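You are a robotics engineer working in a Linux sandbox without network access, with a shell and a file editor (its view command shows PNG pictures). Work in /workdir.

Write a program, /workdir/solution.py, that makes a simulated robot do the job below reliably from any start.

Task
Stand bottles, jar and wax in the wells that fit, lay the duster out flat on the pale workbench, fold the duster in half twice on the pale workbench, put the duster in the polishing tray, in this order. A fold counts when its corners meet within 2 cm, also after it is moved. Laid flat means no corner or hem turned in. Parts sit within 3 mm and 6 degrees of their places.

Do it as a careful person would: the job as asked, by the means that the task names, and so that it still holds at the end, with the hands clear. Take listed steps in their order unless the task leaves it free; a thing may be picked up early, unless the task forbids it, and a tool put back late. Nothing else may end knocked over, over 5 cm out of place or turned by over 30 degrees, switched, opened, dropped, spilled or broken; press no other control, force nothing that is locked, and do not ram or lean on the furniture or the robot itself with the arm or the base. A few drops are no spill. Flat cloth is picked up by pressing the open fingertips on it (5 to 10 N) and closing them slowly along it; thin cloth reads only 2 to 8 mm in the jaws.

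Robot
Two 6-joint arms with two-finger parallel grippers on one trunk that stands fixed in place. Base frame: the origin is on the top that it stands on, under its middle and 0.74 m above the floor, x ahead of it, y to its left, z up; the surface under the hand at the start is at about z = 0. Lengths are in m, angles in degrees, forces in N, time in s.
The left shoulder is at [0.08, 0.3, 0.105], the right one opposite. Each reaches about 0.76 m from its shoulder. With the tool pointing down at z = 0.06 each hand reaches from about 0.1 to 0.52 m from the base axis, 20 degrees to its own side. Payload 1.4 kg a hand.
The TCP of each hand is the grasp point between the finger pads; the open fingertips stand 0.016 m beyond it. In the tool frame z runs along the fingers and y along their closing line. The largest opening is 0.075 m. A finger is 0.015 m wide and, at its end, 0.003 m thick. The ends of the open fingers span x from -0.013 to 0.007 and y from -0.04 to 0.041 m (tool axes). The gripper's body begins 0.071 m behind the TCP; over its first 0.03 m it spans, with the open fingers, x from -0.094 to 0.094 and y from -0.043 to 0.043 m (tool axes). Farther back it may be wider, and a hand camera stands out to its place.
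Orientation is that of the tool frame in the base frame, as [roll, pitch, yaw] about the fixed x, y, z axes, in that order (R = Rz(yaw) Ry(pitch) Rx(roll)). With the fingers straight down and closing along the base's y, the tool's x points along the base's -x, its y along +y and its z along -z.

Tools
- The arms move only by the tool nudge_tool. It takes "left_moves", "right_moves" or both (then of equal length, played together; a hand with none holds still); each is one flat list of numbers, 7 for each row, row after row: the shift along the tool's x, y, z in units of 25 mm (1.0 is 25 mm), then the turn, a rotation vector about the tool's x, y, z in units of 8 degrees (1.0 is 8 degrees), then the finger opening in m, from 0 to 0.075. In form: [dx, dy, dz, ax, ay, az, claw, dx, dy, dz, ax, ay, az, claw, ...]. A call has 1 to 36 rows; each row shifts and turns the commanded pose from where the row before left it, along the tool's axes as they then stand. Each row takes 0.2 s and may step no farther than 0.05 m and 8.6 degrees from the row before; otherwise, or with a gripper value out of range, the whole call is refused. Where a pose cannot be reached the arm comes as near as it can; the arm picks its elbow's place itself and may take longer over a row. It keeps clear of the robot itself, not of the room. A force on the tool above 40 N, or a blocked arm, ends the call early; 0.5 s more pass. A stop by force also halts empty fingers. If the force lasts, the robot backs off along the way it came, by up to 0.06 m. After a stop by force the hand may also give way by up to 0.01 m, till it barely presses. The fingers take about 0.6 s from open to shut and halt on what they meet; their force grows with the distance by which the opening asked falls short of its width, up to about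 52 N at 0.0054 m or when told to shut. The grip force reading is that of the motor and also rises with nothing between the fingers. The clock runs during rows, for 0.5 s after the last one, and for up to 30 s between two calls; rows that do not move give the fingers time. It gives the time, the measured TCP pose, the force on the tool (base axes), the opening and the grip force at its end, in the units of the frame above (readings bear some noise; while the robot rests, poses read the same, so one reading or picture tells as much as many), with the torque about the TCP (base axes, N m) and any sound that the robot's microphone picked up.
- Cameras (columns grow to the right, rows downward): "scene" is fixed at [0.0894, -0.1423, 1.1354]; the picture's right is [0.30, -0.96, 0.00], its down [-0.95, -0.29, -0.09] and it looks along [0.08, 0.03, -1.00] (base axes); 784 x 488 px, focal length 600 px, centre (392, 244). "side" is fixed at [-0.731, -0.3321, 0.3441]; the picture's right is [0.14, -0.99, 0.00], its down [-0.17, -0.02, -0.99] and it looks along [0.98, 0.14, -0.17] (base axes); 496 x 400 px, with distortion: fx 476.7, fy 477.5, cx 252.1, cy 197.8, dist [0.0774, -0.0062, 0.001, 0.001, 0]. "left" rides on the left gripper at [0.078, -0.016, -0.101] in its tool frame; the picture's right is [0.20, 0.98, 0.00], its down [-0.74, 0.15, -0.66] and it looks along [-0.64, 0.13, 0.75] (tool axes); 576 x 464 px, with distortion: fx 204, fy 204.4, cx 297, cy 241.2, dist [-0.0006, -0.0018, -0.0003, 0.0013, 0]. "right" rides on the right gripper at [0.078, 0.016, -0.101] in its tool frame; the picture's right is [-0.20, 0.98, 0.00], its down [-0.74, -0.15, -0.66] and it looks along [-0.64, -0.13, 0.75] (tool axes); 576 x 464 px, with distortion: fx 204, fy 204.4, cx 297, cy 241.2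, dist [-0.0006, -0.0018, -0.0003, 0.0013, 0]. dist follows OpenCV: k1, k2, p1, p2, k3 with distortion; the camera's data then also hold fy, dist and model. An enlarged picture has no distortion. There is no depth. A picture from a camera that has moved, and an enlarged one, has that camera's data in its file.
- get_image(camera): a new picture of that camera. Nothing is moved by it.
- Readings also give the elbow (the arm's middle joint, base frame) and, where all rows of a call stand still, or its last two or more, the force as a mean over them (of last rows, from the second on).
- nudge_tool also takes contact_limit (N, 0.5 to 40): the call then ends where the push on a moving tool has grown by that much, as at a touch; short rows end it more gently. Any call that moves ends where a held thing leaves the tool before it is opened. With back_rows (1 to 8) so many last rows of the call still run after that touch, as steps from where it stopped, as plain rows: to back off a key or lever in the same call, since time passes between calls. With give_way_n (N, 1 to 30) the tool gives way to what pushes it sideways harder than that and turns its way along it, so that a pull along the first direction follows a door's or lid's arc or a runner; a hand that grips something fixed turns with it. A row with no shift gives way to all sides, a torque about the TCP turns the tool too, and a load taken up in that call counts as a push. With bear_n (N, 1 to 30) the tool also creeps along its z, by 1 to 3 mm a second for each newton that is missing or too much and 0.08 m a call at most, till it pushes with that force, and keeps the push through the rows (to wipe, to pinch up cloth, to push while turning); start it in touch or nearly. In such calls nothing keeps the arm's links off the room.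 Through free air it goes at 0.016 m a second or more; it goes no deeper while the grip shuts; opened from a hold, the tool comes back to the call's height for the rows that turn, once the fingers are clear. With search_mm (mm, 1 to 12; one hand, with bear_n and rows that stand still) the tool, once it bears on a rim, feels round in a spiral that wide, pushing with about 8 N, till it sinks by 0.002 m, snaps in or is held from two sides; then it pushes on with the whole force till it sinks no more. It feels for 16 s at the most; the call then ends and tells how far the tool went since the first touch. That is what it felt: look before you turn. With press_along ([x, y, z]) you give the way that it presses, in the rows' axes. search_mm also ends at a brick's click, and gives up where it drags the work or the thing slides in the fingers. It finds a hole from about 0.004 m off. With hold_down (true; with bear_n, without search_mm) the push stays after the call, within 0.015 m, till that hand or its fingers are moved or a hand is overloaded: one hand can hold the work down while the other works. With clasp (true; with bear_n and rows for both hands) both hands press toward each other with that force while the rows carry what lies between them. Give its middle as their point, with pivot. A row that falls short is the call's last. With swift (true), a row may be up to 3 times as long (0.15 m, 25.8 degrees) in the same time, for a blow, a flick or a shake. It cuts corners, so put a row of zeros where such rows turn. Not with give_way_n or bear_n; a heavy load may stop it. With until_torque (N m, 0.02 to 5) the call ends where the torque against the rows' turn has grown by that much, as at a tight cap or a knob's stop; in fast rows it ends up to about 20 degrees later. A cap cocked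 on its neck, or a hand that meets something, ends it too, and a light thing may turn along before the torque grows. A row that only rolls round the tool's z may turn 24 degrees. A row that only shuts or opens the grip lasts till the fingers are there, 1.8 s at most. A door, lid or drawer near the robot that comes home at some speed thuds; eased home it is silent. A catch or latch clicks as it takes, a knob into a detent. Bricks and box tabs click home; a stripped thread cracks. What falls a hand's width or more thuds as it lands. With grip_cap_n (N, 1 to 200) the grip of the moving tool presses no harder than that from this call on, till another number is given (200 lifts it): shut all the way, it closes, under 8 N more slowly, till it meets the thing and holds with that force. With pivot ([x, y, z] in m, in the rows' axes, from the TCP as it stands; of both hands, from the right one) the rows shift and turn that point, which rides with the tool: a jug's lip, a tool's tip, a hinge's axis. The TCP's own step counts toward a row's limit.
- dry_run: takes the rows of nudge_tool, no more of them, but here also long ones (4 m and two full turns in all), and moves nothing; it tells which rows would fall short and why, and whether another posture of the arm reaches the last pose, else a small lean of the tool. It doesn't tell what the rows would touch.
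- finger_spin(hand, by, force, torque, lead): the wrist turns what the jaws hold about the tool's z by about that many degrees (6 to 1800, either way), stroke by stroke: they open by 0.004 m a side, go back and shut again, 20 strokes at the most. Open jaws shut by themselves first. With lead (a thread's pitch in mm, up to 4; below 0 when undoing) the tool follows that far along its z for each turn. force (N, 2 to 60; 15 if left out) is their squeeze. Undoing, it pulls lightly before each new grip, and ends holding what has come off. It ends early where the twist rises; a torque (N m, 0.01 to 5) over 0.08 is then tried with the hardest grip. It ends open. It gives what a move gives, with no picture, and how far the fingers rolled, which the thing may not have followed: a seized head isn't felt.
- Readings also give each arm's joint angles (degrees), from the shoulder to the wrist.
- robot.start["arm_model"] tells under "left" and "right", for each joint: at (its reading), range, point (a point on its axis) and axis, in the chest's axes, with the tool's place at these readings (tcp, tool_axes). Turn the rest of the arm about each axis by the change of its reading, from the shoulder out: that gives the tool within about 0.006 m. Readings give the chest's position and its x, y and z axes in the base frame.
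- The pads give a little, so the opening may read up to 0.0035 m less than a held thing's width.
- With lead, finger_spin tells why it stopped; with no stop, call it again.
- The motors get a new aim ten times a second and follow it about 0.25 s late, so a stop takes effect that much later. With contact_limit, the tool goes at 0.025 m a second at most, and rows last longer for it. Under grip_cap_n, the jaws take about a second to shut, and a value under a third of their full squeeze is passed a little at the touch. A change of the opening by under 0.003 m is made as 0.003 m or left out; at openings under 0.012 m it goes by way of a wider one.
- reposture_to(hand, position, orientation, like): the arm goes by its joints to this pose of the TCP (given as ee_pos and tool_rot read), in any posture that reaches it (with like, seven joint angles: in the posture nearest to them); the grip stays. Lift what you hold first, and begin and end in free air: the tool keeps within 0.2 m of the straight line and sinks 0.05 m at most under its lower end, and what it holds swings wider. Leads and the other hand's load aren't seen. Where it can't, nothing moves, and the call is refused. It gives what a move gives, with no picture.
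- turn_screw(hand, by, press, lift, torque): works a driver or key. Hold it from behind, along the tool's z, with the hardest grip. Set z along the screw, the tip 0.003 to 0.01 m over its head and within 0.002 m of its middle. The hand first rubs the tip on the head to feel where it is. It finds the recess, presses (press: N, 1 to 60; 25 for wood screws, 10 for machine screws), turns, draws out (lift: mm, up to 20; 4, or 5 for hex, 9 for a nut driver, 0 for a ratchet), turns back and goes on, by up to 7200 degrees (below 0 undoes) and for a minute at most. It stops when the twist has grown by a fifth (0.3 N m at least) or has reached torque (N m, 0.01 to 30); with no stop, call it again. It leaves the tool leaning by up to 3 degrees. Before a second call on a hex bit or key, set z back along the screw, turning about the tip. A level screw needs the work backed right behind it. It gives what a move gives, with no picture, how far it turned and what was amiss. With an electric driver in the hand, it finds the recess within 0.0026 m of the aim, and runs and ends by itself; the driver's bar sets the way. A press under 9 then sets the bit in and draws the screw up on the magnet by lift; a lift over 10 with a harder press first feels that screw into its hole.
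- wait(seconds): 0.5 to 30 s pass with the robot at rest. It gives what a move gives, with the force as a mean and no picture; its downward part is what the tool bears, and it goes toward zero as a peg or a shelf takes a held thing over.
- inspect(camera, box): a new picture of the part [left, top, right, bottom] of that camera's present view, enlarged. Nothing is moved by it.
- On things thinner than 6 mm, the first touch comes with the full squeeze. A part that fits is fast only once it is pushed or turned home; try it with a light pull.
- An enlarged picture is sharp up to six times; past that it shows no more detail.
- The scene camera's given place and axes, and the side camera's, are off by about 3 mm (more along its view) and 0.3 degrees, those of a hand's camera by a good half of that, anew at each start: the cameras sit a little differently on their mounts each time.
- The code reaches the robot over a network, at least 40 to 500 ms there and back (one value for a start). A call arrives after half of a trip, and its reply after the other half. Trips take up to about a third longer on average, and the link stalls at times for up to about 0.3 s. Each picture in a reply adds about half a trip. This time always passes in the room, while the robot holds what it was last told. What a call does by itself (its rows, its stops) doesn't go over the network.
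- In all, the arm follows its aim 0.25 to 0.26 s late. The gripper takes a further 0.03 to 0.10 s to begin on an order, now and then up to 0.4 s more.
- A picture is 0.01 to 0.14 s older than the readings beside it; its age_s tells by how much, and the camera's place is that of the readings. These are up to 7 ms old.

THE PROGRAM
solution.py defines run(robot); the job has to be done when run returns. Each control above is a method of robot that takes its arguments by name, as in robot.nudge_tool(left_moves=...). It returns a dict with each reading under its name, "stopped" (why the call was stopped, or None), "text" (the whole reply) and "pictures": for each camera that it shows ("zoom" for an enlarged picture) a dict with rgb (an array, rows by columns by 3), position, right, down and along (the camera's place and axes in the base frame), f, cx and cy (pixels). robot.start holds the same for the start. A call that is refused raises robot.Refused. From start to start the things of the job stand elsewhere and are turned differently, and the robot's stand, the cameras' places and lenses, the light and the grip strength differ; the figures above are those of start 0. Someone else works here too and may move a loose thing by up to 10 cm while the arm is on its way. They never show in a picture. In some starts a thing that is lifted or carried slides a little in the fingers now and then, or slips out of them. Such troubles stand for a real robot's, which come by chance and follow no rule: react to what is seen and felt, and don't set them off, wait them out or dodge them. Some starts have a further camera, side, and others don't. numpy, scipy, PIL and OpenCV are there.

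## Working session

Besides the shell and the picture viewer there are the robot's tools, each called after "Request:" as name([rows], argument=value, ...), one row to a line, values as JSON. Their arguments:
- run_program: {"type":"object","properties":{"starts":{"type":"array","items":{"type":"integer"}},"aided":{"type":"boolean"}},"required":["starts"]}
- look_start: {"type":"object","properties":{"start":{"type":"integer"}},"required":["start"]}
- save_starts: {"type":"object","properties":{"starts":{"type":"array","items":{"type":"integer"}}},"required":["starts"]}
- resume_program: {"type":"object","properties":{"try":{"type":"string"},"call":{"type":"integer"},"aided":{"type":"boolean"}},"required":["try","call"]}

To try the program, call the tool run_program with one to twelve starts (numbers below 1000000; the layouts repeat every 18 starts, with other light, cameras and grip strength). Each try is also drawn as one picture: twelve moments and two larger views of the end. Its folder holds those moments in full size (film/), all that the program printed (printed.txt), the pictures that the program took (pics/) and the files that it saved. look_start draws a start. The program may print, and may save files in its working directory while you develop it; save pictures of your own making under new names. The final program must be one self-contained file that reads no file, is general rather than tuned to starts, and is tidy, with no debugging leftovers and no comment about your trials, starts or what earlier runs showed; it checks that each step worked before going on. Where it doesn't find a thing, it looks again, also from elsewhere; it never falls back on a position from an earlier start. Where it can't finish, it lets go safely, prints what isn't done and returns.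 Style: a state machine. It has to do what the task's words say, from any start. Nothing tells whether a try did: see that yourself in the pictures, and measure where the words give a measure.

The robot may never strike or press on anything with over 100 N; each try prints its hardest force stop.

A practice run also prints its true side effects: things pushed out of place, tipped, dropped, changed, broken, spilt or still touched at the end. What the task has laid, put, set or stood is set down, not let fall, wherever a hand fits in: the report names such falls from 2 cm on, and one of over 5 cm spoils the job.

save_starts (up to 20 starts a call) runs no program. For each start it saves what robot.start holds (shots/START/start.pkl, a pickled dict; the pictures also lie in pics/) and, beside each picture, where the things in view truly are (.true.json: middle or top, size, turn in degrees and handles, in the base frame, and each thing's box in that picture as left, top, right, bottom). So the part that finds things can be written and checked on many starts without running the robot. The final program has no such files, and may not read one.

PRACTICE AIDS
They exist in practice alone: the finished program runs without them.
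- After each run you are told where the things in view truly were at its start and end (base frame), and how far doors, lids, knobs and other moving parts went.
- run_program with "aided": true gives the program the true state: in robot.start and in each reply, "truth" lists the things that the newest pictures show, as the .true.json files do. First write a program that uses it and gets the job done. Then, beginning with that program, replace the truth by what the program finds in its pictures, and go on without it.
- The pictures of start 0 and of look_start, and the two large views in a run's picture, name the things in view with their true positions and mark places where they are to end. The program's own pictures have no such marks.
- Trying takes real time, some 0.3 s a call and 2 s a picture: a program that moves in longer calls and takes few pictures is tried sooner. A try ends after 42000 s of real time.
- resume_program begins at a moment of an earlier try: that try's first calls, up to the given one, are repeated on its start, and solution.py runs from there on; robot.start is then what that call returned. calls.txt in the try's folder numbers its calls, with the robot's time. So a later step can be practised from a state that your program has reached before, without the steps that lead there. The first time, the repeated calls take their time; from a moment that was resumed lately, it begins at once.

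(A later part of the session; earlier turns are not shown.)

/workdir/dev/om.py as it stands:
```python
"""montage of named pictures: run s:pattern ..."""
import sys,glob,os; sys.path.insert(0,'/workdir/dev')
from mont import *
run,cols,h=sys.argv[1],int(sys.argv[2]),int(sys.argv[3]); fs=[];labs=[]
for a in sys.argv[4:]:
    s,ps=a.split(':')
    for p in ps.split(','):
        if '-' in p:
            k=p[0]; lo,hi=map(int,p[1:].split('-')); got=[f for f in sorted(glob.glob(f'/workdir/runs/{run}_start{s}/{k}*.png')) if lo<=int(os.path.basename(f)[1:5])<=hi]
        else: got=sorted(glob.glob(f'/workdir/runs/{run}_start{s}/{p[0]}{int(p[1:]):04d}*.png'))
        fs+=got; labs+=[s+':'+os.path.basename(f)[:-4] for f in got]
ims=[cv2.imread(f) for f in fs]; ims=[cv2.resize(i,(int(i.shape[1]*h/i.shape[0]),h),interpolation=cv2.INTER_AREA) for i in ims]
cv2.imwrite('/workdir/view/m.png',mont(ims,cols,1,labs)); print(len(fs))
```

```bash
cd /workdir; ls runs | tail -50
```

```text
099_start9
100_start9
101_start9
102_start9
103_start9
104_start9
105_start9
106_start9
107_start9
108_start9
109_start9
110_start9
111_start9
112_start9
113_start9
114_start9
115_start9
116_start9
117_start9
118_start9
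119_start9
120_start18
120_start19
120_start20
120_start21
120_start23
120_start25
120_start26
120_start28
120_start32
120_start35
120_start40
120_start48
121_start9
122_start4
123_start9
124_start9
125_start9
126_start9
127_start9
128_start9
129_start9
130_start9
131_start9
132_start9
133_start9
134_start9
135_start9
136_start9
137_start9
```

```bash
cd /workdir; for d in runs/120_*; do echo "#### $d"; grep -n -E "lying|laid|released|raised|hem |== (fold_again|stow|return)" $d/log.txt | cut -c1-230 | tail -14; done
```

```text
#### runs/120_start18
#### runs/120_start19
89:450 == fold_again t=812 wall 1971 cpu 33
92:462 == fold_again t=838 wall 2017 cpu 33
95:471 == fold_again t=856 wall 2053 cpu 33
#### runs/120_start20
73:381   hem [0.0022, 0.0018] ['[212,9,9]', '[356,5,21]'] [[356,335,1],[356,4,25],[353,-15,36],[356,329,2]] [331, 351, 6, 22, 325, 345]
74:383   raised [0.002, 0.0018] ['[211,-170,147]', '[357,-176,160]'] [[375,75,1],[355,-169,172],[348,-173,191],[375,69,2]] [298, 313, 6, 20, 293, 308]
75:384   lying True [381,69] -1.7 expected [364,70] [[375,75,1],[355,-169,172],[348,-173,191],[375,69,2]]
76:386   laid [0.002, 0.002] ['[227,41,9]', '[372,45,15]'] [[369,91,1],[373,51,24],[369,50,44],[370,85,2]] [46, 59, 6, 20, 40, 54]
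77:388   released [0.019, 0.0189] ['[227,103,50]', '[377,106,55]'] [[373,103,1],[373,83,10],[376,99,2],[373,97,1]] [21, 5, 5, 18, 16, 3]
78:388 == stow_duster t=657 wall 1769 cpu 32
81:397 == stow_duster t=676 wall 1816 cpu 33
86:425 == stow_duster t=714 wall 1941 cpu 34
91:452 == stow_duster t=752 wall 2083 cpu 34
94:461 == stow_duster t=768 wall 2123 cpu 35
99:487 == stow_duster t=804 wall 2310 cpu 35
103:512   laid [0.075, 0.0031] ['[324,76,74]', '[317,-341,21]'] [[389,-196,7],[396,-235,20],[397,-208,9],[390,-203,8]] [41, 14, 7, 29, 34, 8]
104:514   released [0.075, 0.0192] ['[324,76,74]', '[318,-371,85]'] [[389,-196,7],[393,-251,16],[396,-211,9],[391,-202,8]] [55, 16, 6, 40, 49, 10]
105:514 == return_tray t=847 wall 2518 cpu 36
#### runs/120_start21
64:339 == fold_again t=696 wall 1444 cpu 27
67:348 == fold_again t=723 wall 1506 cpu 27
72:382   lying True [197,-25] 2.2 expected [194,-8] [[375,340,1],[371,18,16],[373,-12,34],[376,339,1]]
74:392   hem [0.0017, 0.0021] ['[211,12,10]', '[358,1,20]'] [[372,337,1],[370,18,16],[368,-10,32],[372,335,1]] [319, 348, 2, 32, 317, 346]
75:394   raised [0.0017, 0.0021] ['[209,-169,145]', '[357,-175,161]'] [[393,77,1],[370,-166,152],[364,-172,181],[394,75,1]] [287, 308, 2, 30, 285, 307]
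76:395   lying True [388,70] -1.2 expected [365,70] [[393,77,1],[370,-166,152],[364,-172,181],[394,75,1]]
77:397   laid [0.0017, 0.0021] ['[232,43,8]', '[379,46,14]'] [[390,95,1],[391,52,4],[388,51,34],[390,93,8]] [43, 55, 7, 30, 41, 49]
78:399   released [0.0191, 0.0193] ['[229,102,52]', '[384,106,54]'] [[392,108,1],[385,91,20],[386,102,3],[392,106,1]] [26, 8, 2, 20, 25, 7]
79:399 == stow_duster t=826 wall 1935 cpu 31
82:409 == stow_duster t=851 wall 1986 cpu 31
86:433   laid [0.075, 0.0059] ['[316,78,74]', '[312,-346,19]'] [[408,-204,7],[408,-221,24],[405,-212,9],[409,-207,8]] [24, 8, 3, 17, 21, 6]
87:435   released [0.075, 0.0189] ['[316,78,75]', '[318,-374,86]'] [[403,-251,7],[403,-267,24],[400,-259,9],[404,-254,8]] [23, 8, 3, 17, 20, 6]
88:435 == return_tray t=905 wall 2243 cpu 32
#### runs/120_start23
78:360 == fold_again t=664 wall 1584 cpu 31
81:372 == fold_again t=690 wall 1640 cpu 32
#### runs/120_start25
96:492 == fold_again t=857 wall 2225 cpu 34
99:504 == fold_again t=880 wall 2282 cpu 34
103:519 == fold_again t=911 wall 2367 cpu 35
106:528 == fold_again t=930 wall 2402 cpu 35
111:562   lying True [185,-9] -6.3 expected [189,13] [[406,336,1],[403,329,7],[370,-15,37],[372,-10,33]]
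113:571   hem [0.0019, 0.0019] ['[199,22,11]', '[347,8,20]'] [[398,327,1],[395,320,7],[363,-16,37],[365,-11,33]] [9, 346, 341, 338, 333, 6]
114:573   raised [0.0019, 0.0019] ['[199,-171,148]', '[348,-175,161]'] [[393,68,1],[390,60,7],[359,-180,190],[362,-179,186]] [10, 313, 310, 303, 299, 5]
115:574   lying True [378,67] -2.2 expected [357,70] [[393,68,1],[390,60,7],[359,-180,190],[362,-179,186]]
116:576   laid [0.0016, 0.0019] ['[217,43,8]', '[363,41,14]'] [[394,87,1],[392,80,7],[380,39,43],[382,39,38]] [9, 65, 61, 55, 52, 5]
117:578   released [0.0192, 0.0186] ['[218,103,52]', '[369,104,54]'] [[396,107,1],[393,101,8],[382,124,1],[375,111,19]] [9, 22, 27, 26, 23, 23]
118:578 == stow_duster t=1018 wall 2757 cpu 40
#### runs/120_start26
75:385 == fold_again t=830 wall 1871 cpu 29
96:416 == fold_again t=888 wall 2045 cpu 29
107:425 == fold_again t=910 wall 2085 cpu 30
139:458   lying True [199,-22] 1.1 expected [198,-5] [[383,336,1],[381,335,1],[359,-13,36],[369,-12,36]]
146:465   hem [0.0021, 0.0021] ['[211,10,10]', '[361,10,21]'] [[377,331,1],[376,329,1],[359,-13,36],[369,-12,36]] [2, 346, 344, 344, 342, 10]
148:467   raised [0.0021, 0.0021] ['[211,-171,148]', '[363,-176,161]'] [[396,60,1],[395,59,1],[355,-178,190],[365,-178,189]] [1, 306, 304, 305, 303, 10]
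149:468   lying True [397,58] -1.4 expected [367,70] [[396,60,1],[395,59,1],[355,-178,190],[365,-178,189]]
151:470   laid [0.0021, 0.0022] ['[240,30,7]', '[389,32,15]'] [[393,74,2],[391,74,1],[386,32,44],[396,33,41]] [2, 59, 56, 60, 57, 10]
153:472   released [0.0191, 0.0191] ['[239,89,49]', '[391,93,54]'] [[394,93,2],[393,92,1],[391,88,4],[399,90,2]] [1, 6, 5, 5, 6, 8]
154:472 == stow_duster t=1009 wall 2477 cpu 35
168:484 == stow_duster t=1036 wall 2538 cpu 36
190:507   laid [0.0747, 0.0025] ['[251,78,73]', '[249,-345,13]'] [[328,-204,9],[325,-183,7],[338,-218,12],[336,-212,9]] [21, 17, 11, 37, 31, 7]
192:509   released [0.0747, 0.0192] ['[251,78,73]', '[246,-375,80]'] [[329,-202,9],[325,-182,7],[339,-214,12],[336,-209,8]] [20, 15, 9, 35, 29, 7]
193:509 == return_tray t=1086 wall 2787 cpu 37
#### runs/120_start28
128:598 == fold_again t=1038 wall 2709 cpu 35
131:607 == fold_again t=1057 wall 2740 cpu 36
137:638 == fold_again t=1104 wall 2886 cpu 36
142:671   lying True [201,-17] 0.7 expected [192,-3] [[369,-23,38],[365,-28,1],[390,324,2],[393,318,7]]
143:678   hem [0.0022, 0.0017] ['[216,15,9]', '[361,-7,20]'] [[370,-23,38],[356,-35,1],[385,318,2],[389,312,7]] [41, 343, 336, 354, 348, 8]
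144:680   raised [0.0021, 0.0017] ['[211,-169,146]', '[360,-176,160]'] [[364,-180,187],[211,-184,37],[375,73,2],[378,67,7]] [214, 313, 305, 306, 302, 8]
145:681   lying True [378,75] -0.9 expected [365,70] [[364,-180,187],[211,-184,37],[375,73,2],[378,67,7]]
146:683   laid [0.0021, 0.0017] ['[224,46,7]', '[372,48,12]'] [[382,46,36],[205,-70,13],[375,78,2],[377,72,12]] [212, 47, 35, 225, 223, 11]
147:685   released [0.0185, 0.0186] ['[225,106,50]', '[373,110,51]'] [[385,95,7],[182,-28,12],[378,92,2],[381,89,5]] [237, 9, 7, 230, 230, 5]
148:685 == stow_duster t=1193 wall 3225 cpu 44
151:696 == stow_duster t=1215 wall 3271 cpu 45
155:723   laid [0.075, 0.0027] ['[267,72,75]', '[245,-345,17]'] [[337,-204,11],[156,-351,30],[325,-187,10],[329,-204,11]] [233, 20, 8, 236, 227, 17]
156:725   released [0.075, 0.0186] ['[267,72,76]', '[248,-374,82]'] [[337,-203,12],[153,-354,18],[326,-188,10],[329,-204,12]] [238, 18, 8, 239, 231, 16]
157:725 == return_tray t=1261 wall 3463 cpu 46
#### runs/120_start32
78:411 == fold_again t=788 wall 2038 cpu 31
81:421 == fold_again t=814 wall 2094 cpu 32
#### runs/120_start35
#### runs/120_start40
#### runs/120_start48
```

```bash
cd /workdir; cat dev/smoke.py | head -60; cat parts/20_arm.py
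```

```text
from w import *
from t12 import setup
from scipy.spatial.transform import Rotation as Ro
class Fake:
    Refused=RuntimeError
    def __init__(s,st):
        s.start=st; s.rep=dict(st); s.pic=st['pictures']['scene']; s.thick=0.0019; s.rows=0
        s.pose={n:(np.array(st[n+'_ee_pos']),Ro.from_euler('xyz',st[n+'_tool_rot'],degrees=True).as_matrix()) for n in('left','right')}
    def nudge_tool(s,**k):
        s.rep=dict(s.rep,stopped=None,text='',truth=None)
        for n in('left','right'):
            p,R=s.pose[n]
            for r in np.reshape(k.get(n+'_moves',[]),(-1,7)):
                lim=3 if k.get('swift') else 1; s.rows+=1
                assert np.linalg.norm(r[:3])*.025<=.05*lim and np.linalg.norm(r[3:6])*8<=8.6*lim and 0<=r[6]<=.075,r
                p=p+R@r[:3]*.025; R=R@rot(r[3:6]*8); s.rep[n+'_width']=max(r[6],s.thick)
            s.pose[n]=p,R; s.rep[n+'_ee_pos']=p; s.rep[n+'_tool_rot']=Ro.from_matrix(R).as_euler('xyz',degrees=True)
        return s.rep
    def wait(s,**k): return s.rep
    def get_image(s,camera,**k): return {'pictures':{camera:s.start['pictures'].get(camera,s.pic) if camera!='scene' else s.pic},'truth':s.pic.get('truth')}
    def inspect(s,**k): return {'pictures':{'zoom':s.pic},'truth':s.pic.get('truth')}
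def make(s,parked=True):
    os.makedirs('/tmp/off',exist_ok=True); os.chdir('/tmp/off')
    rig,tray,room,T=setup(s); fake=Fake(rig.robot.start); G.rec=QuietRec(fake,save=False); job=Job(G.rec); job.tray.put(vec(tray.middle,tray.yaw))
    job.tray.find_containers(rig.scene); job.room.survey(rig.scene); job.room.open_side=room.open_side
    for a in job.rig.arms: a.calibrated=True
    P=job.room.grid.places(); job.room.bare|=(abs(P[...,1])<0.55)&(P[...,0]<job.room.front); job.room.survey(rig.scene)
    if parked:
        for t in job.tray.containers: t.foot=job.tray.well(t)
        job.tray.put(vec(0.28,-0.295*room.open_side,tray.yaw+wrap(90-tray.yaw,180))); job.spreader=Spreader(job.hands)
    return job,fake
if __name__=='__main__':
    install()
    if 'e' in sys.argv[1]:
        job,fake=make(9,False); Container.fit_top=lambda t,c,l,top:(top[:2],1)
        for k in range(4):
            e=next_errand(job.room); fake.thick=2*e.thing.radius; e.run(); e.thing.foot=job.tray.well(e.thing)
    if 'f' in sys.argv[1]:
      for s in range(36):
        job,fake=make(s); t0=time.time(); room=job.room
        try:
            o=search_duster(room); o=outline_in(room,fake.pic,o.rim.min(0)-.05,o.rim.max(0)+.05,level=0.015); job.spreader.toss(o)
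            pts=patch((0.1,min(-0.17*room.open_side,0.3*room.open_side)),(0.55,max(-0.17*room.open_side,0.3*room.open_side))); room.clear_view(pts)
            cover=in_picture(fake.pic,project(fake.pic,patch((0.11,-0.17),(0.5,0.22),15))).mean()
            print(s,'ok %.1fs'%(time.time()-t0),[room.hidden(a,a.motor_joints(),pts).mean().round(2) for a in job.rig.arms],cover)
        except Setback as e: print(s,e)
    if 's' in sys.argv[1]:
        for f in [f for r in('029','037','038','039','040','041') for f in sorted(glob.glob(f'/workdir/runs/{r}_start9/v*scenez.png'))][::2]:
            job,fake=make(9); fake.pic=load(f); t0=time.time(); G.rec.note(fake.pic)
            for a in job.rig.arms: job.room.stand_aside(a,lambda q:-abs(q[0]))
            try: o=outline_in(job.room,fake.pic,(0.05,-0.2),(0.56,0.4)); job.spreader.step(o); print(f[14:],'%.2f'%o.share,'%.1fs'%(time.time()-t0))
            except Setback as e: print(f[14:],e)

# ---------------------------------------------------------------------- arms

UPPER_ARM, FOREARM, FOREARM_BEND, WRIST = 0.264, 0.2523, 13.76, 0.0738
WRIST_TO_TCP = np.array([0.044, 0.0, 0.1667])
FINGERTIP = np.array([-0.003, 0.0, 0.016])
JOINT_LOW = np.array([-140.0, -80.0, 26.0, -83.0, -80.0, -113.0])
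JOINT_HIGH = np.array([140.0, 112.0, 168.0, 83.0, 80.0, 113.0])
OPEN = 0.075
# Spread of the errors that an arm is calibrated for: joint zeros (degrees), base shift (mm),
# base tilt (degrees), elbow sag (degrees per metre of lever), camera mount (mm, degrees).
ERROR_SPREAD = vec([0.4, 0.5, 1.0, 3, 2.5, 3], [10, 8, 3], [0.25, 0.25], [2.0], [1.7] * 3, [0.2] * 3)


def chain(axis, q):
    """TCP, tool axes and the places of shoulder, elbow, wrist and hand for joint angles q."""
    turn = rot_z(q[0])
    shoulder = axis + 0.02 * turn[:, 0]
    elbow = shoulder + UPPER_ARM * turn @ rot_y(q[1])[:, 2]
    wrist = elbow + FOREARM * turn @ rot_y(q[1] + q[2] - FOREARM_BEND)[:, 2]
    pitch = turn @ rot_y(q[1] + q[2] + q[3])
    hand = wrist + WRIST * pitch[:, 2]
    R = pitch @ rot_x(q[4]) @ rot_z(q[5])
    return hand + R @ WRIST_TO_TCP, R, (shoulder, elbow, wrist, hand)


def solve_chain(axis, p, R):
    """Joint angles for a pose; where it is too far, the elbow's angle lies beyond its limit."""
    hand = p - R @ WRIST_TO_TCP - axis
    yaw = heading(hand)
    local = rot_z(-yaw) @ R
    swing = np.degrees(np.arcsin(np.clip(-local[1, 2], -1, 1)))
    pitch = wrap(heading([local[2, 2], local[0, 2]]) - 120) + 120
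    roll = heading((rot_x(-swing) @ rot_y(-pitch) @ local)[:, 0])
    out, up = vec(np.hypot(hand[0], hand[1]) - 0.02, hand[2]) - WRIST * toward(pitch)[::-1]
    cosine = (out ** 2 + up ** 2 - UPPER_ARM ** 2 - FOREARM ** 2) / (2 * UPPER_ARM * FOREARM)
    bend = np.degrees(np.arccos(np.clip(cosine, -1, 1))) - 200 * max(cosine - 1, 0)
    shoulder = heading([up, out]) - heading(vec(UPPER_ARM, 0) + FOREARM * toward(bend))
    return vec(yaw, shoulder, bend + FOREARM_BEND, pitch - shoulder - bend - FOREARM_BEND, swing, roll)


def slack(q):
    """Degrees that the nearest joint has left to its limit."""
    return float(min((q - JOINT_LOW).min(), (JOINT_HIGH - q).min()))


class Arm:
    """One arm, commanded in true poses; its calibration turns them into motor poses."""

    def __init__(self, rig, name):
        self.rig, self.name = rig, name
        self.side = 1 if name == "left" else -1
        self.axis = np.array([0.06, 0.3 * self.side, 0.105])
        self.errors = np.zeros(len(ERROR_SPREAD))
        self.sightings = []
        self.calibrated = self.holding = self.fell_short = False
        self.attitude = 0.0, 0.0
        self.width = min(self.reading("width"), OPEN)
        self.aim = p, R = self.motor_pose()
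        self.camera = carried(rig.reply["pictures"][name], R.T, -R.T @ p)
        self.rest = None, None

    def reading(self, what):
        return self.rig.reply[f"{self.name}_{what}"]

    def motor_pose(self):
        roll, pitch, yaw = self.reading("tool_rot")
        return vec(self.reading("ee_pos")), rot_z(yaw) @ rot_y(pitch) @ rot_x(roll)

    def motor_joints(self, pose=None):
        return solve_chain(self.axis, *(pose or self.motor_pose()))

    def bearing(self, place):
        return heading(np.asarray(place)[:2] - self.axis[:2])

    def radius(self, place):
        return dist(np.asarray(place)[:2], self.axis[:2])

    @staticmethod
    def joint_errors(q, errors):
        lever = FOREARM * np.sin(np.radians(q[1] + q[2] - FOREARM_BEND)) + 0.1 * np.sin(np.radians(q[1:4].sum()))
        return errors[:6] + vec(0, 0, errors[11] * (lever - 0.25), 0, 0, 0)

    def true_pose(self, q, errors=None):
        errors = self.errors if errors is None else errors
        p, R, _ = chain(self.axis, q + self.joint_errors(q, errors))
        tilt = rot(vec(errors[9:11], 0))
        return self.axis + tilt @ (p - self.axis) + errors[6:9] / 1000, tilt @ R

    def joints_for(self, p, R):
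        untilt = rot(vec(-self.errors[9:11], 0))
        q = solve_chain(self.axis, self.axis + untilt @ (p - self.errors[6:9] / 1000 - self.axis), untilt @ R)
        return q - self.joint_errors(q, self.errors)

    def pose(self):
        return self.true_pose(self.motor_joints())

    def aimed(self):
        return self.true_pose(self.motor_joints(self.aim))

    def tip(self):
        p, R = self.pose()
        return p + R @ FINGERTIP

    def raised(self, height):
        """The aimed pose with the fingertips higher, pitched outward if the arm needs that."""
        p, R = self.aimed()
        tip, across = p + R @ FINGERTIP + height * UP, vec(toward(self.bearing(p) - 90), 0)
        poses = [(tip - axes @ FINGERTIP, axes) for axes in (rot(across * pitch) @ R for pitch in range(0, 31, 2))]
        return max(poses, key=lambda pose: min(slack(self.joints_for(*pose)), 2))

    def true_camera(self, cam, q, errors=None):
        """A picture of this hand's camera with the camera put where it truly was."""
        errors = self.errors if errors is None else errors
        p0, R0, _ = chain(self.axis, q)
        p, R = self.true_pose(q, errors)
        turn = R @ rot(errors[15:18]) @ R0.T
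        offset = R0.T @ (cam["position"] - p0) + errors[12:15] / 1000
        return carried(cam, turn, p + R @ offset - turn @ cam["position"])

    def learn(self, cam, q, seen, covariance):
        """Add a measured place of the hand camera and fit the arm's errors to all so far."""
        bare = [{k: c[k] for k in ("position", "right", "down", "along")} for c in (cam, seen)]
        weight = np.linalg.inv(np.linalg.cholesky(covariance + np.diag([0.6] * 3 + [0.04] * 3)))
        self.sightings.append((bare[0], q, bare[1], weight))
        self.errors = least_squares(self.misfit, self.errors, loss="soft_l1", f_scale=2.0,
                                    x_scale=ERROR_SPREAD).x

    def misfit(self, errors):
        parts = [errors / ERROR_SPREAD]
        for cam, q, seen, weight in self.sightings:
            model = self.true_camera(cam, q, errors)
            turn = sum(np.outer(model[k], seen[k]) for k in ("right", "down", "along"))
            parts.append(weight @ vec(1000 * (model["position"] - seen["position"]), rotvec(turn)))
        return np.concatenate(parts)

    def spheres(self, q, width):
        """Centres and radii of balls that enclose the arm; the fingers' ten come first."""
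        p, R = self.true_pose(q)
        shoulder, elbow, wrist, hand = chain(self.axis, q)[2]
        crank = elbow + 0.06 * rot_z(q[0]) @ rot_y(q[1] + q[2] - 90)[:, 2]
        finger = [(-0.003, 0.002, 0.008, 0.008), (-0.012, 0.005, -0.012, 0.014), (-0.008, 0.01, -0.036, 0.015),
                  (-0.04, 0.01, -0.035, 0.016), (-0.078, 0.01, -0.05, 0.016)]
        balls = [(x, s * (width / 2 + y), z, r) for x, y, z, r in finger for s in (-1, 1)]
        balls += [(x, y, -0.08, 0.026) for x in (-0.02, -0.07) for y in (-0.02, 0.02)]
        balls += [(0.085, -0.016 * self.side, -0.105, 0.02), (0.035, 0, -0.115, 0.015), (-0.044, 0, -0.12, 0.035)]
        balls = np.array(balls)
        motor = hand - 0.066 * rot_z(q[0]) @ rot_y(q[1:4].sum())[:, 0]
        links = [motor, hand, wrist, elbow, crank]
        links += [a + (b - a) * t for a, b in ((shoulder, elbow), (crank, wrist)) for t in (0.25, 0.5, 0.75)]
        return (np.vstack([p + balls[:, :3] @ R.T, links]),
                vec(balls[:, 3], 0.043, 0.045, 0.05, 0.055, 0.045, [0.04] * 6))

    def resting_spheres(self):
        if self.rest[0] is not self.aim:
            self.rest = self.aim, self.spheres(self.motor_joints(self.aim), OPEN)
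        return self.rest[1]

    def sweep(self, q0, q1):
        """Joint angles, one set for each row, along a straight line in joint space."""
        poses = [chain(self.axis, q0 + (q1 - q0) * k / 8)[:2] for k in range(9)]
        longest = max(max(dist(a[0], b[0]) / 0.044, np.linalg.norm(rotvec(a[1].T @ b[1])) / 8)
                      for a, b in zip(poses, poses[1:]))
        count = int(max(1, np.ceil(8 * longest)))
        return [q0 + (q1 - q0) * k / count for k in range(1, count + 1)]

    def rows(self, path, widths):
        rows, (p0, R0) = [], self.aim
        for q, self.width in zip(path, widths):
            p1, R1, _ = chain(self.axis, q)
            rows += vec(R0.T @ (p1 - p0) / 0.025, rotvec(R0.T @ R1) / 8, self.width).tolist()
            p0, R0 = p1, R1
        return rows

    def note_aim(self, path, options):
        """Keep track of the commanded pose, which a stop or a press leaves off the path's end."""
        text, (now, axes) = self.rig.reply["text"], self.motor_pose()
        p, R = chain(self.axis, path[-1])[:2]
        if "the measured one" in text:
            p, R = now, axes
        elif self.rig.reply["stopped"] or "search_mm" in options:
            p, R = now, min((chain(self.axis, q) for q in path), key=lambda pose: dist(pose[0], now))[1]
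        elif "bear_n" in options:
            p = vec(p[:2], now[2])
        self.aim, self.fell_short = (p, R), f"{self.name} hand out of reach" in text and dist(p, now) > 0.015

    def play(self, path, width=None, **options):
        return self.rig.play([self], [path], width, **options)

    def follow(self, poses, **options):
        return self.rig.follow([self], [[pose] for pose in poses], **options)

    def shift(self, by, **options):
        return self.rig.shift([self], by, **options)

    def hold(self, width=None, rows=1, **options):
        return self.rig.hold([self], width, rows, **options)

    def settle(self, p, R):
        self.rig.settle([self], [(p, R)])


def lines(arms, stations, step, turn):
    """For each arm the joint angles, row by row, along straight lines through its poses."""
    paths, last = [[] for _ in arms], [arm.aimed() for arm in arms]
    for poses in stations:
        moves = [(p1 - p0, rotvec(R0.T @ R1)) for (p0, R0), (p1, R1) in zip(last, poses)]
        count = int(np.ceil(max(max(np.linalg.norm(d) / step, np.linalg.norm(w) / turn, 1) for d, w in moves)))
        for arm, path, (p, R), (d, w) in zip(arms, paths, last, moves):
            path += [arm.joints_for(p + d * k / count, R @ rot(w * k / count)) for k in range(1, count + 1)]
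        last = poses
    return paths


class Rig:
    """The robot's calls, with the last readings kept."""

    def __init__(self, robot):
        self.robot, self.reply = robot, robot.start
        self.scene = robot.start["pictures"]["scene"]
        self.arms = [Arm(self, "left"), Arm(self, "right")]

    def other(self, arm):
        return self.arms[arm is self.arms[0]]

    def play(self, arms, paths, width=None, **options):
        """Run joint paths of equal length together; gives why they were stopped, or None."""
        if any(min(map(slack, path)) < min(slack(arm.motor_joints(arm.aim)), 0) - 2 for arm, path in zip(arms, paths)):
            raise Setback("a pose on the way is out of reach")
        widths = [np.broadcast_to(arm.width if width is None else width, len(paths[0])) for arm in arms]
        for first in range(0, len(paths[0]), 36):
            parts = [path[first:first + 36] for path in paths]
            moves = {f"{arm.name}_moves": arm.rows(part, w[first:]) for arm, part, w in zip(arms, parts, widths)}
            self.reply = self.robot.nudge_tool(**moves, **options)
            for arm, part in zip(arms, parts):
                arm.note_aim(part, options)
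            if self.reply["stopped"]:
                return self.reply["stopped"]
        return "a hand fell short of its pose" if any(arm.fell_short for arm in arms) else None

    def follow(self, arms, stations, step=0.04, turn=7.5, **options):
        return self.play(arms, lines(arms, stations, step, turn), **options)

    def shift(self, arms, by, **options):
        return self.follow(arms, [[(p + by, R) for p, R in (arm.aimed() for arm in arms)]], **options)

    def rise(self, arms, height, **options):
        return self.follow(arms, [[arm.raised(height) for arm in arms]], step=0.015, **options)

    def hold(self, arms, width=None, rows=1, **options):
        """Stand still, with a new opening if one is given."""
        return self.play(arms, [[arm.motor_joints(arm.aim)] * rows for arm in arms], width, **options)

    def settle(self, arms, poses, within=0.001):
        """Take out what the soft joints leave between the tools and their poses."""
        for _ in range(3):
            if all(dist(p, now) < within and np.linalg.norm(rotvec(axes.T @ R)) < 700 * within
                   for (p, R), (now, axes) in zip(poses, (arm.pose() for arm in arms))):
                break
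            for arm in arms:
                arm.aim = arm.motor_pose()
            if self.follow(arms, [poses]):
                break

    def picture(self, camera):
        return self.robot.get_image(camera=camera)["pictures"][camera]

    def close_up(self, camera, view, points, pad=4):
        """An enlarged picture of the part of a view that holds the points."""
        size = np.array(view["rgb"].shape[1::-1])
        pixels = project(view, points)
        low = np.clip(pixels.min(0) - pad, 0, size - 24)
        high = np.clip(pixels.max(0) + pad, low + 24, size)
        return self.robot.inspect(camera=camera, box=[int(v) for v in (*low, *high)])["pictures"]["zoom"]
```

```bash
cd /workdir; cat dev/reach.py; cat dev/last.sh
```

```text
"""offline reach check of fold 2 and transfer for both sides and rack directions"""
from smoke import *
class Stub:
    def __init__(s,m,size,turn):
        t=np.linspace(-.5,.5,120); a,b=size
        r=np.vstack([np.c_[t*a,0*t-b/2],np.c_[0*t+a/2,t*b],np.c_[-t*a,0*t+b/2],np.c_[0*t-a/2,-t*b]])
        s.rim=r@rot_z(turn)[:2,:2].T+m; s.middle=vec(m); s.in_view=np.ones(len(r),bool)
    def edge_from(s,p,i): return p
least=[]
def spy_on(room):
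    def clear(arm,q,w):
        c,r=arm.spheres(q,w); x,y,z=c.T
        g=[prism_gap(np.maximum(np.hypot(x-t.foot[0],y-t.foot[1])-t.radius,0),z,t.foot[2]+t.height) for t in room.tray.containers]
        return (np.min(g,0)-r).min(),(np.minimum(z,prism_gap(room.tray.gap(c),z,RIM_TOP))-r)[10:].min()
    play=getattr(Rig,'play0',Rig.play); Rig.play0=play
    def spy(rig,arms,paths,width=None,**k):
        for a,p in zip(arms,paths): least.extend(vec(clear(a,q,a.width),1,slack(q)/1000) for q in p[::2]+p[-1:])
        r=play(rig,arms,paths,width,**k)
        least.append(vec(1,1,ball_gap(*(a.spheres(a.motor_joints(a.aim),a.width) for a in rig.arms)),1)); return r
    Rig.play=spy
def attempt(job,f):
    for a in job.rig.arms: a.holding=False; job.room.stand_aside(a,lambda q:-abs(q[0]))
    least.clear()
    try: f(); return mm(np.min(least,0))
    except Setback as e: return str(e)
if __name__=='__main__':
  for st in(9,0):
    for yaw in(90,-90):
      job,fake=make(st); room=job.room; s=room.open_side; job.tray.put(vec(0.28,-0.285*s,yaw)); job.folder=F=Folder(job.hands); fake.thick=0.0026
      spy_on(room)
      gx=job.tray.to_base(vec(FREE_FLOOR,0))[0]; T=((0,0,0),(.015,.015,6),(-.015,-.015,-6),(.015,-.015,-6),(-.015,.015,6),(.015,-.015,6),(-.015,-.015,6))
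      print(st,s,yaw,'gx %.3f'%gx,[attempt(job,lambda:F.draw_into_tray(Stub(vec(gx+dx,s*(FOLD_EDGE_Y+.089+dy)),(.178,.178),turn))) for dx,dy,turn in T])
      fake.thick=0.0019; out=[]
      End.tunnel=lambda e,cam:(e.outer-0.05*e.along,e.outer,0.012); core.hand_close_up=lambda *a: None; End.layer_left=lambda *a:False
      for dx,dy,turn in T:
        o=Stub(vec(0,0),(.178,.356),turn); o=Stub(vec(STRIP_END)*[1,s]+[dx,dy*s]-End(o,s).outer,(.178,.356),turn)
        Folder.lying_corner=lambda F,e,*a:(e,0,o)
        out.append(attempt(job,lambda:F.fold_strip(o)))
      print('   fold',out)
      print('   align',[attempt(job,lambda:F.align_strip(Stub(vec(.29,.025*s),(.178,.356),t))) for t in(0,10,-10)],[attempt(job,lambda:F.align_packet(Stub(vec(.27,.01*s),(.178,.178),t))) for t in(0,10,-10)])
#!/bin/bash
cd /workdir; R=$(ls -d runs/*_start* | tail -1 | sed 's/.*\///;s/_.*//'); S=$(ls -d runs/${R}_start* | tail -1 | sed 's/.*start//'); echo $R $(date +%T); cut -c1-${1:-200} runs/${R}_start$S/log.txt | grep -v ' hem \| stroked'; [ -n "$2" ] && python3 dev/om.py $R ${3:-4} ${4:-190} $S:$2
```

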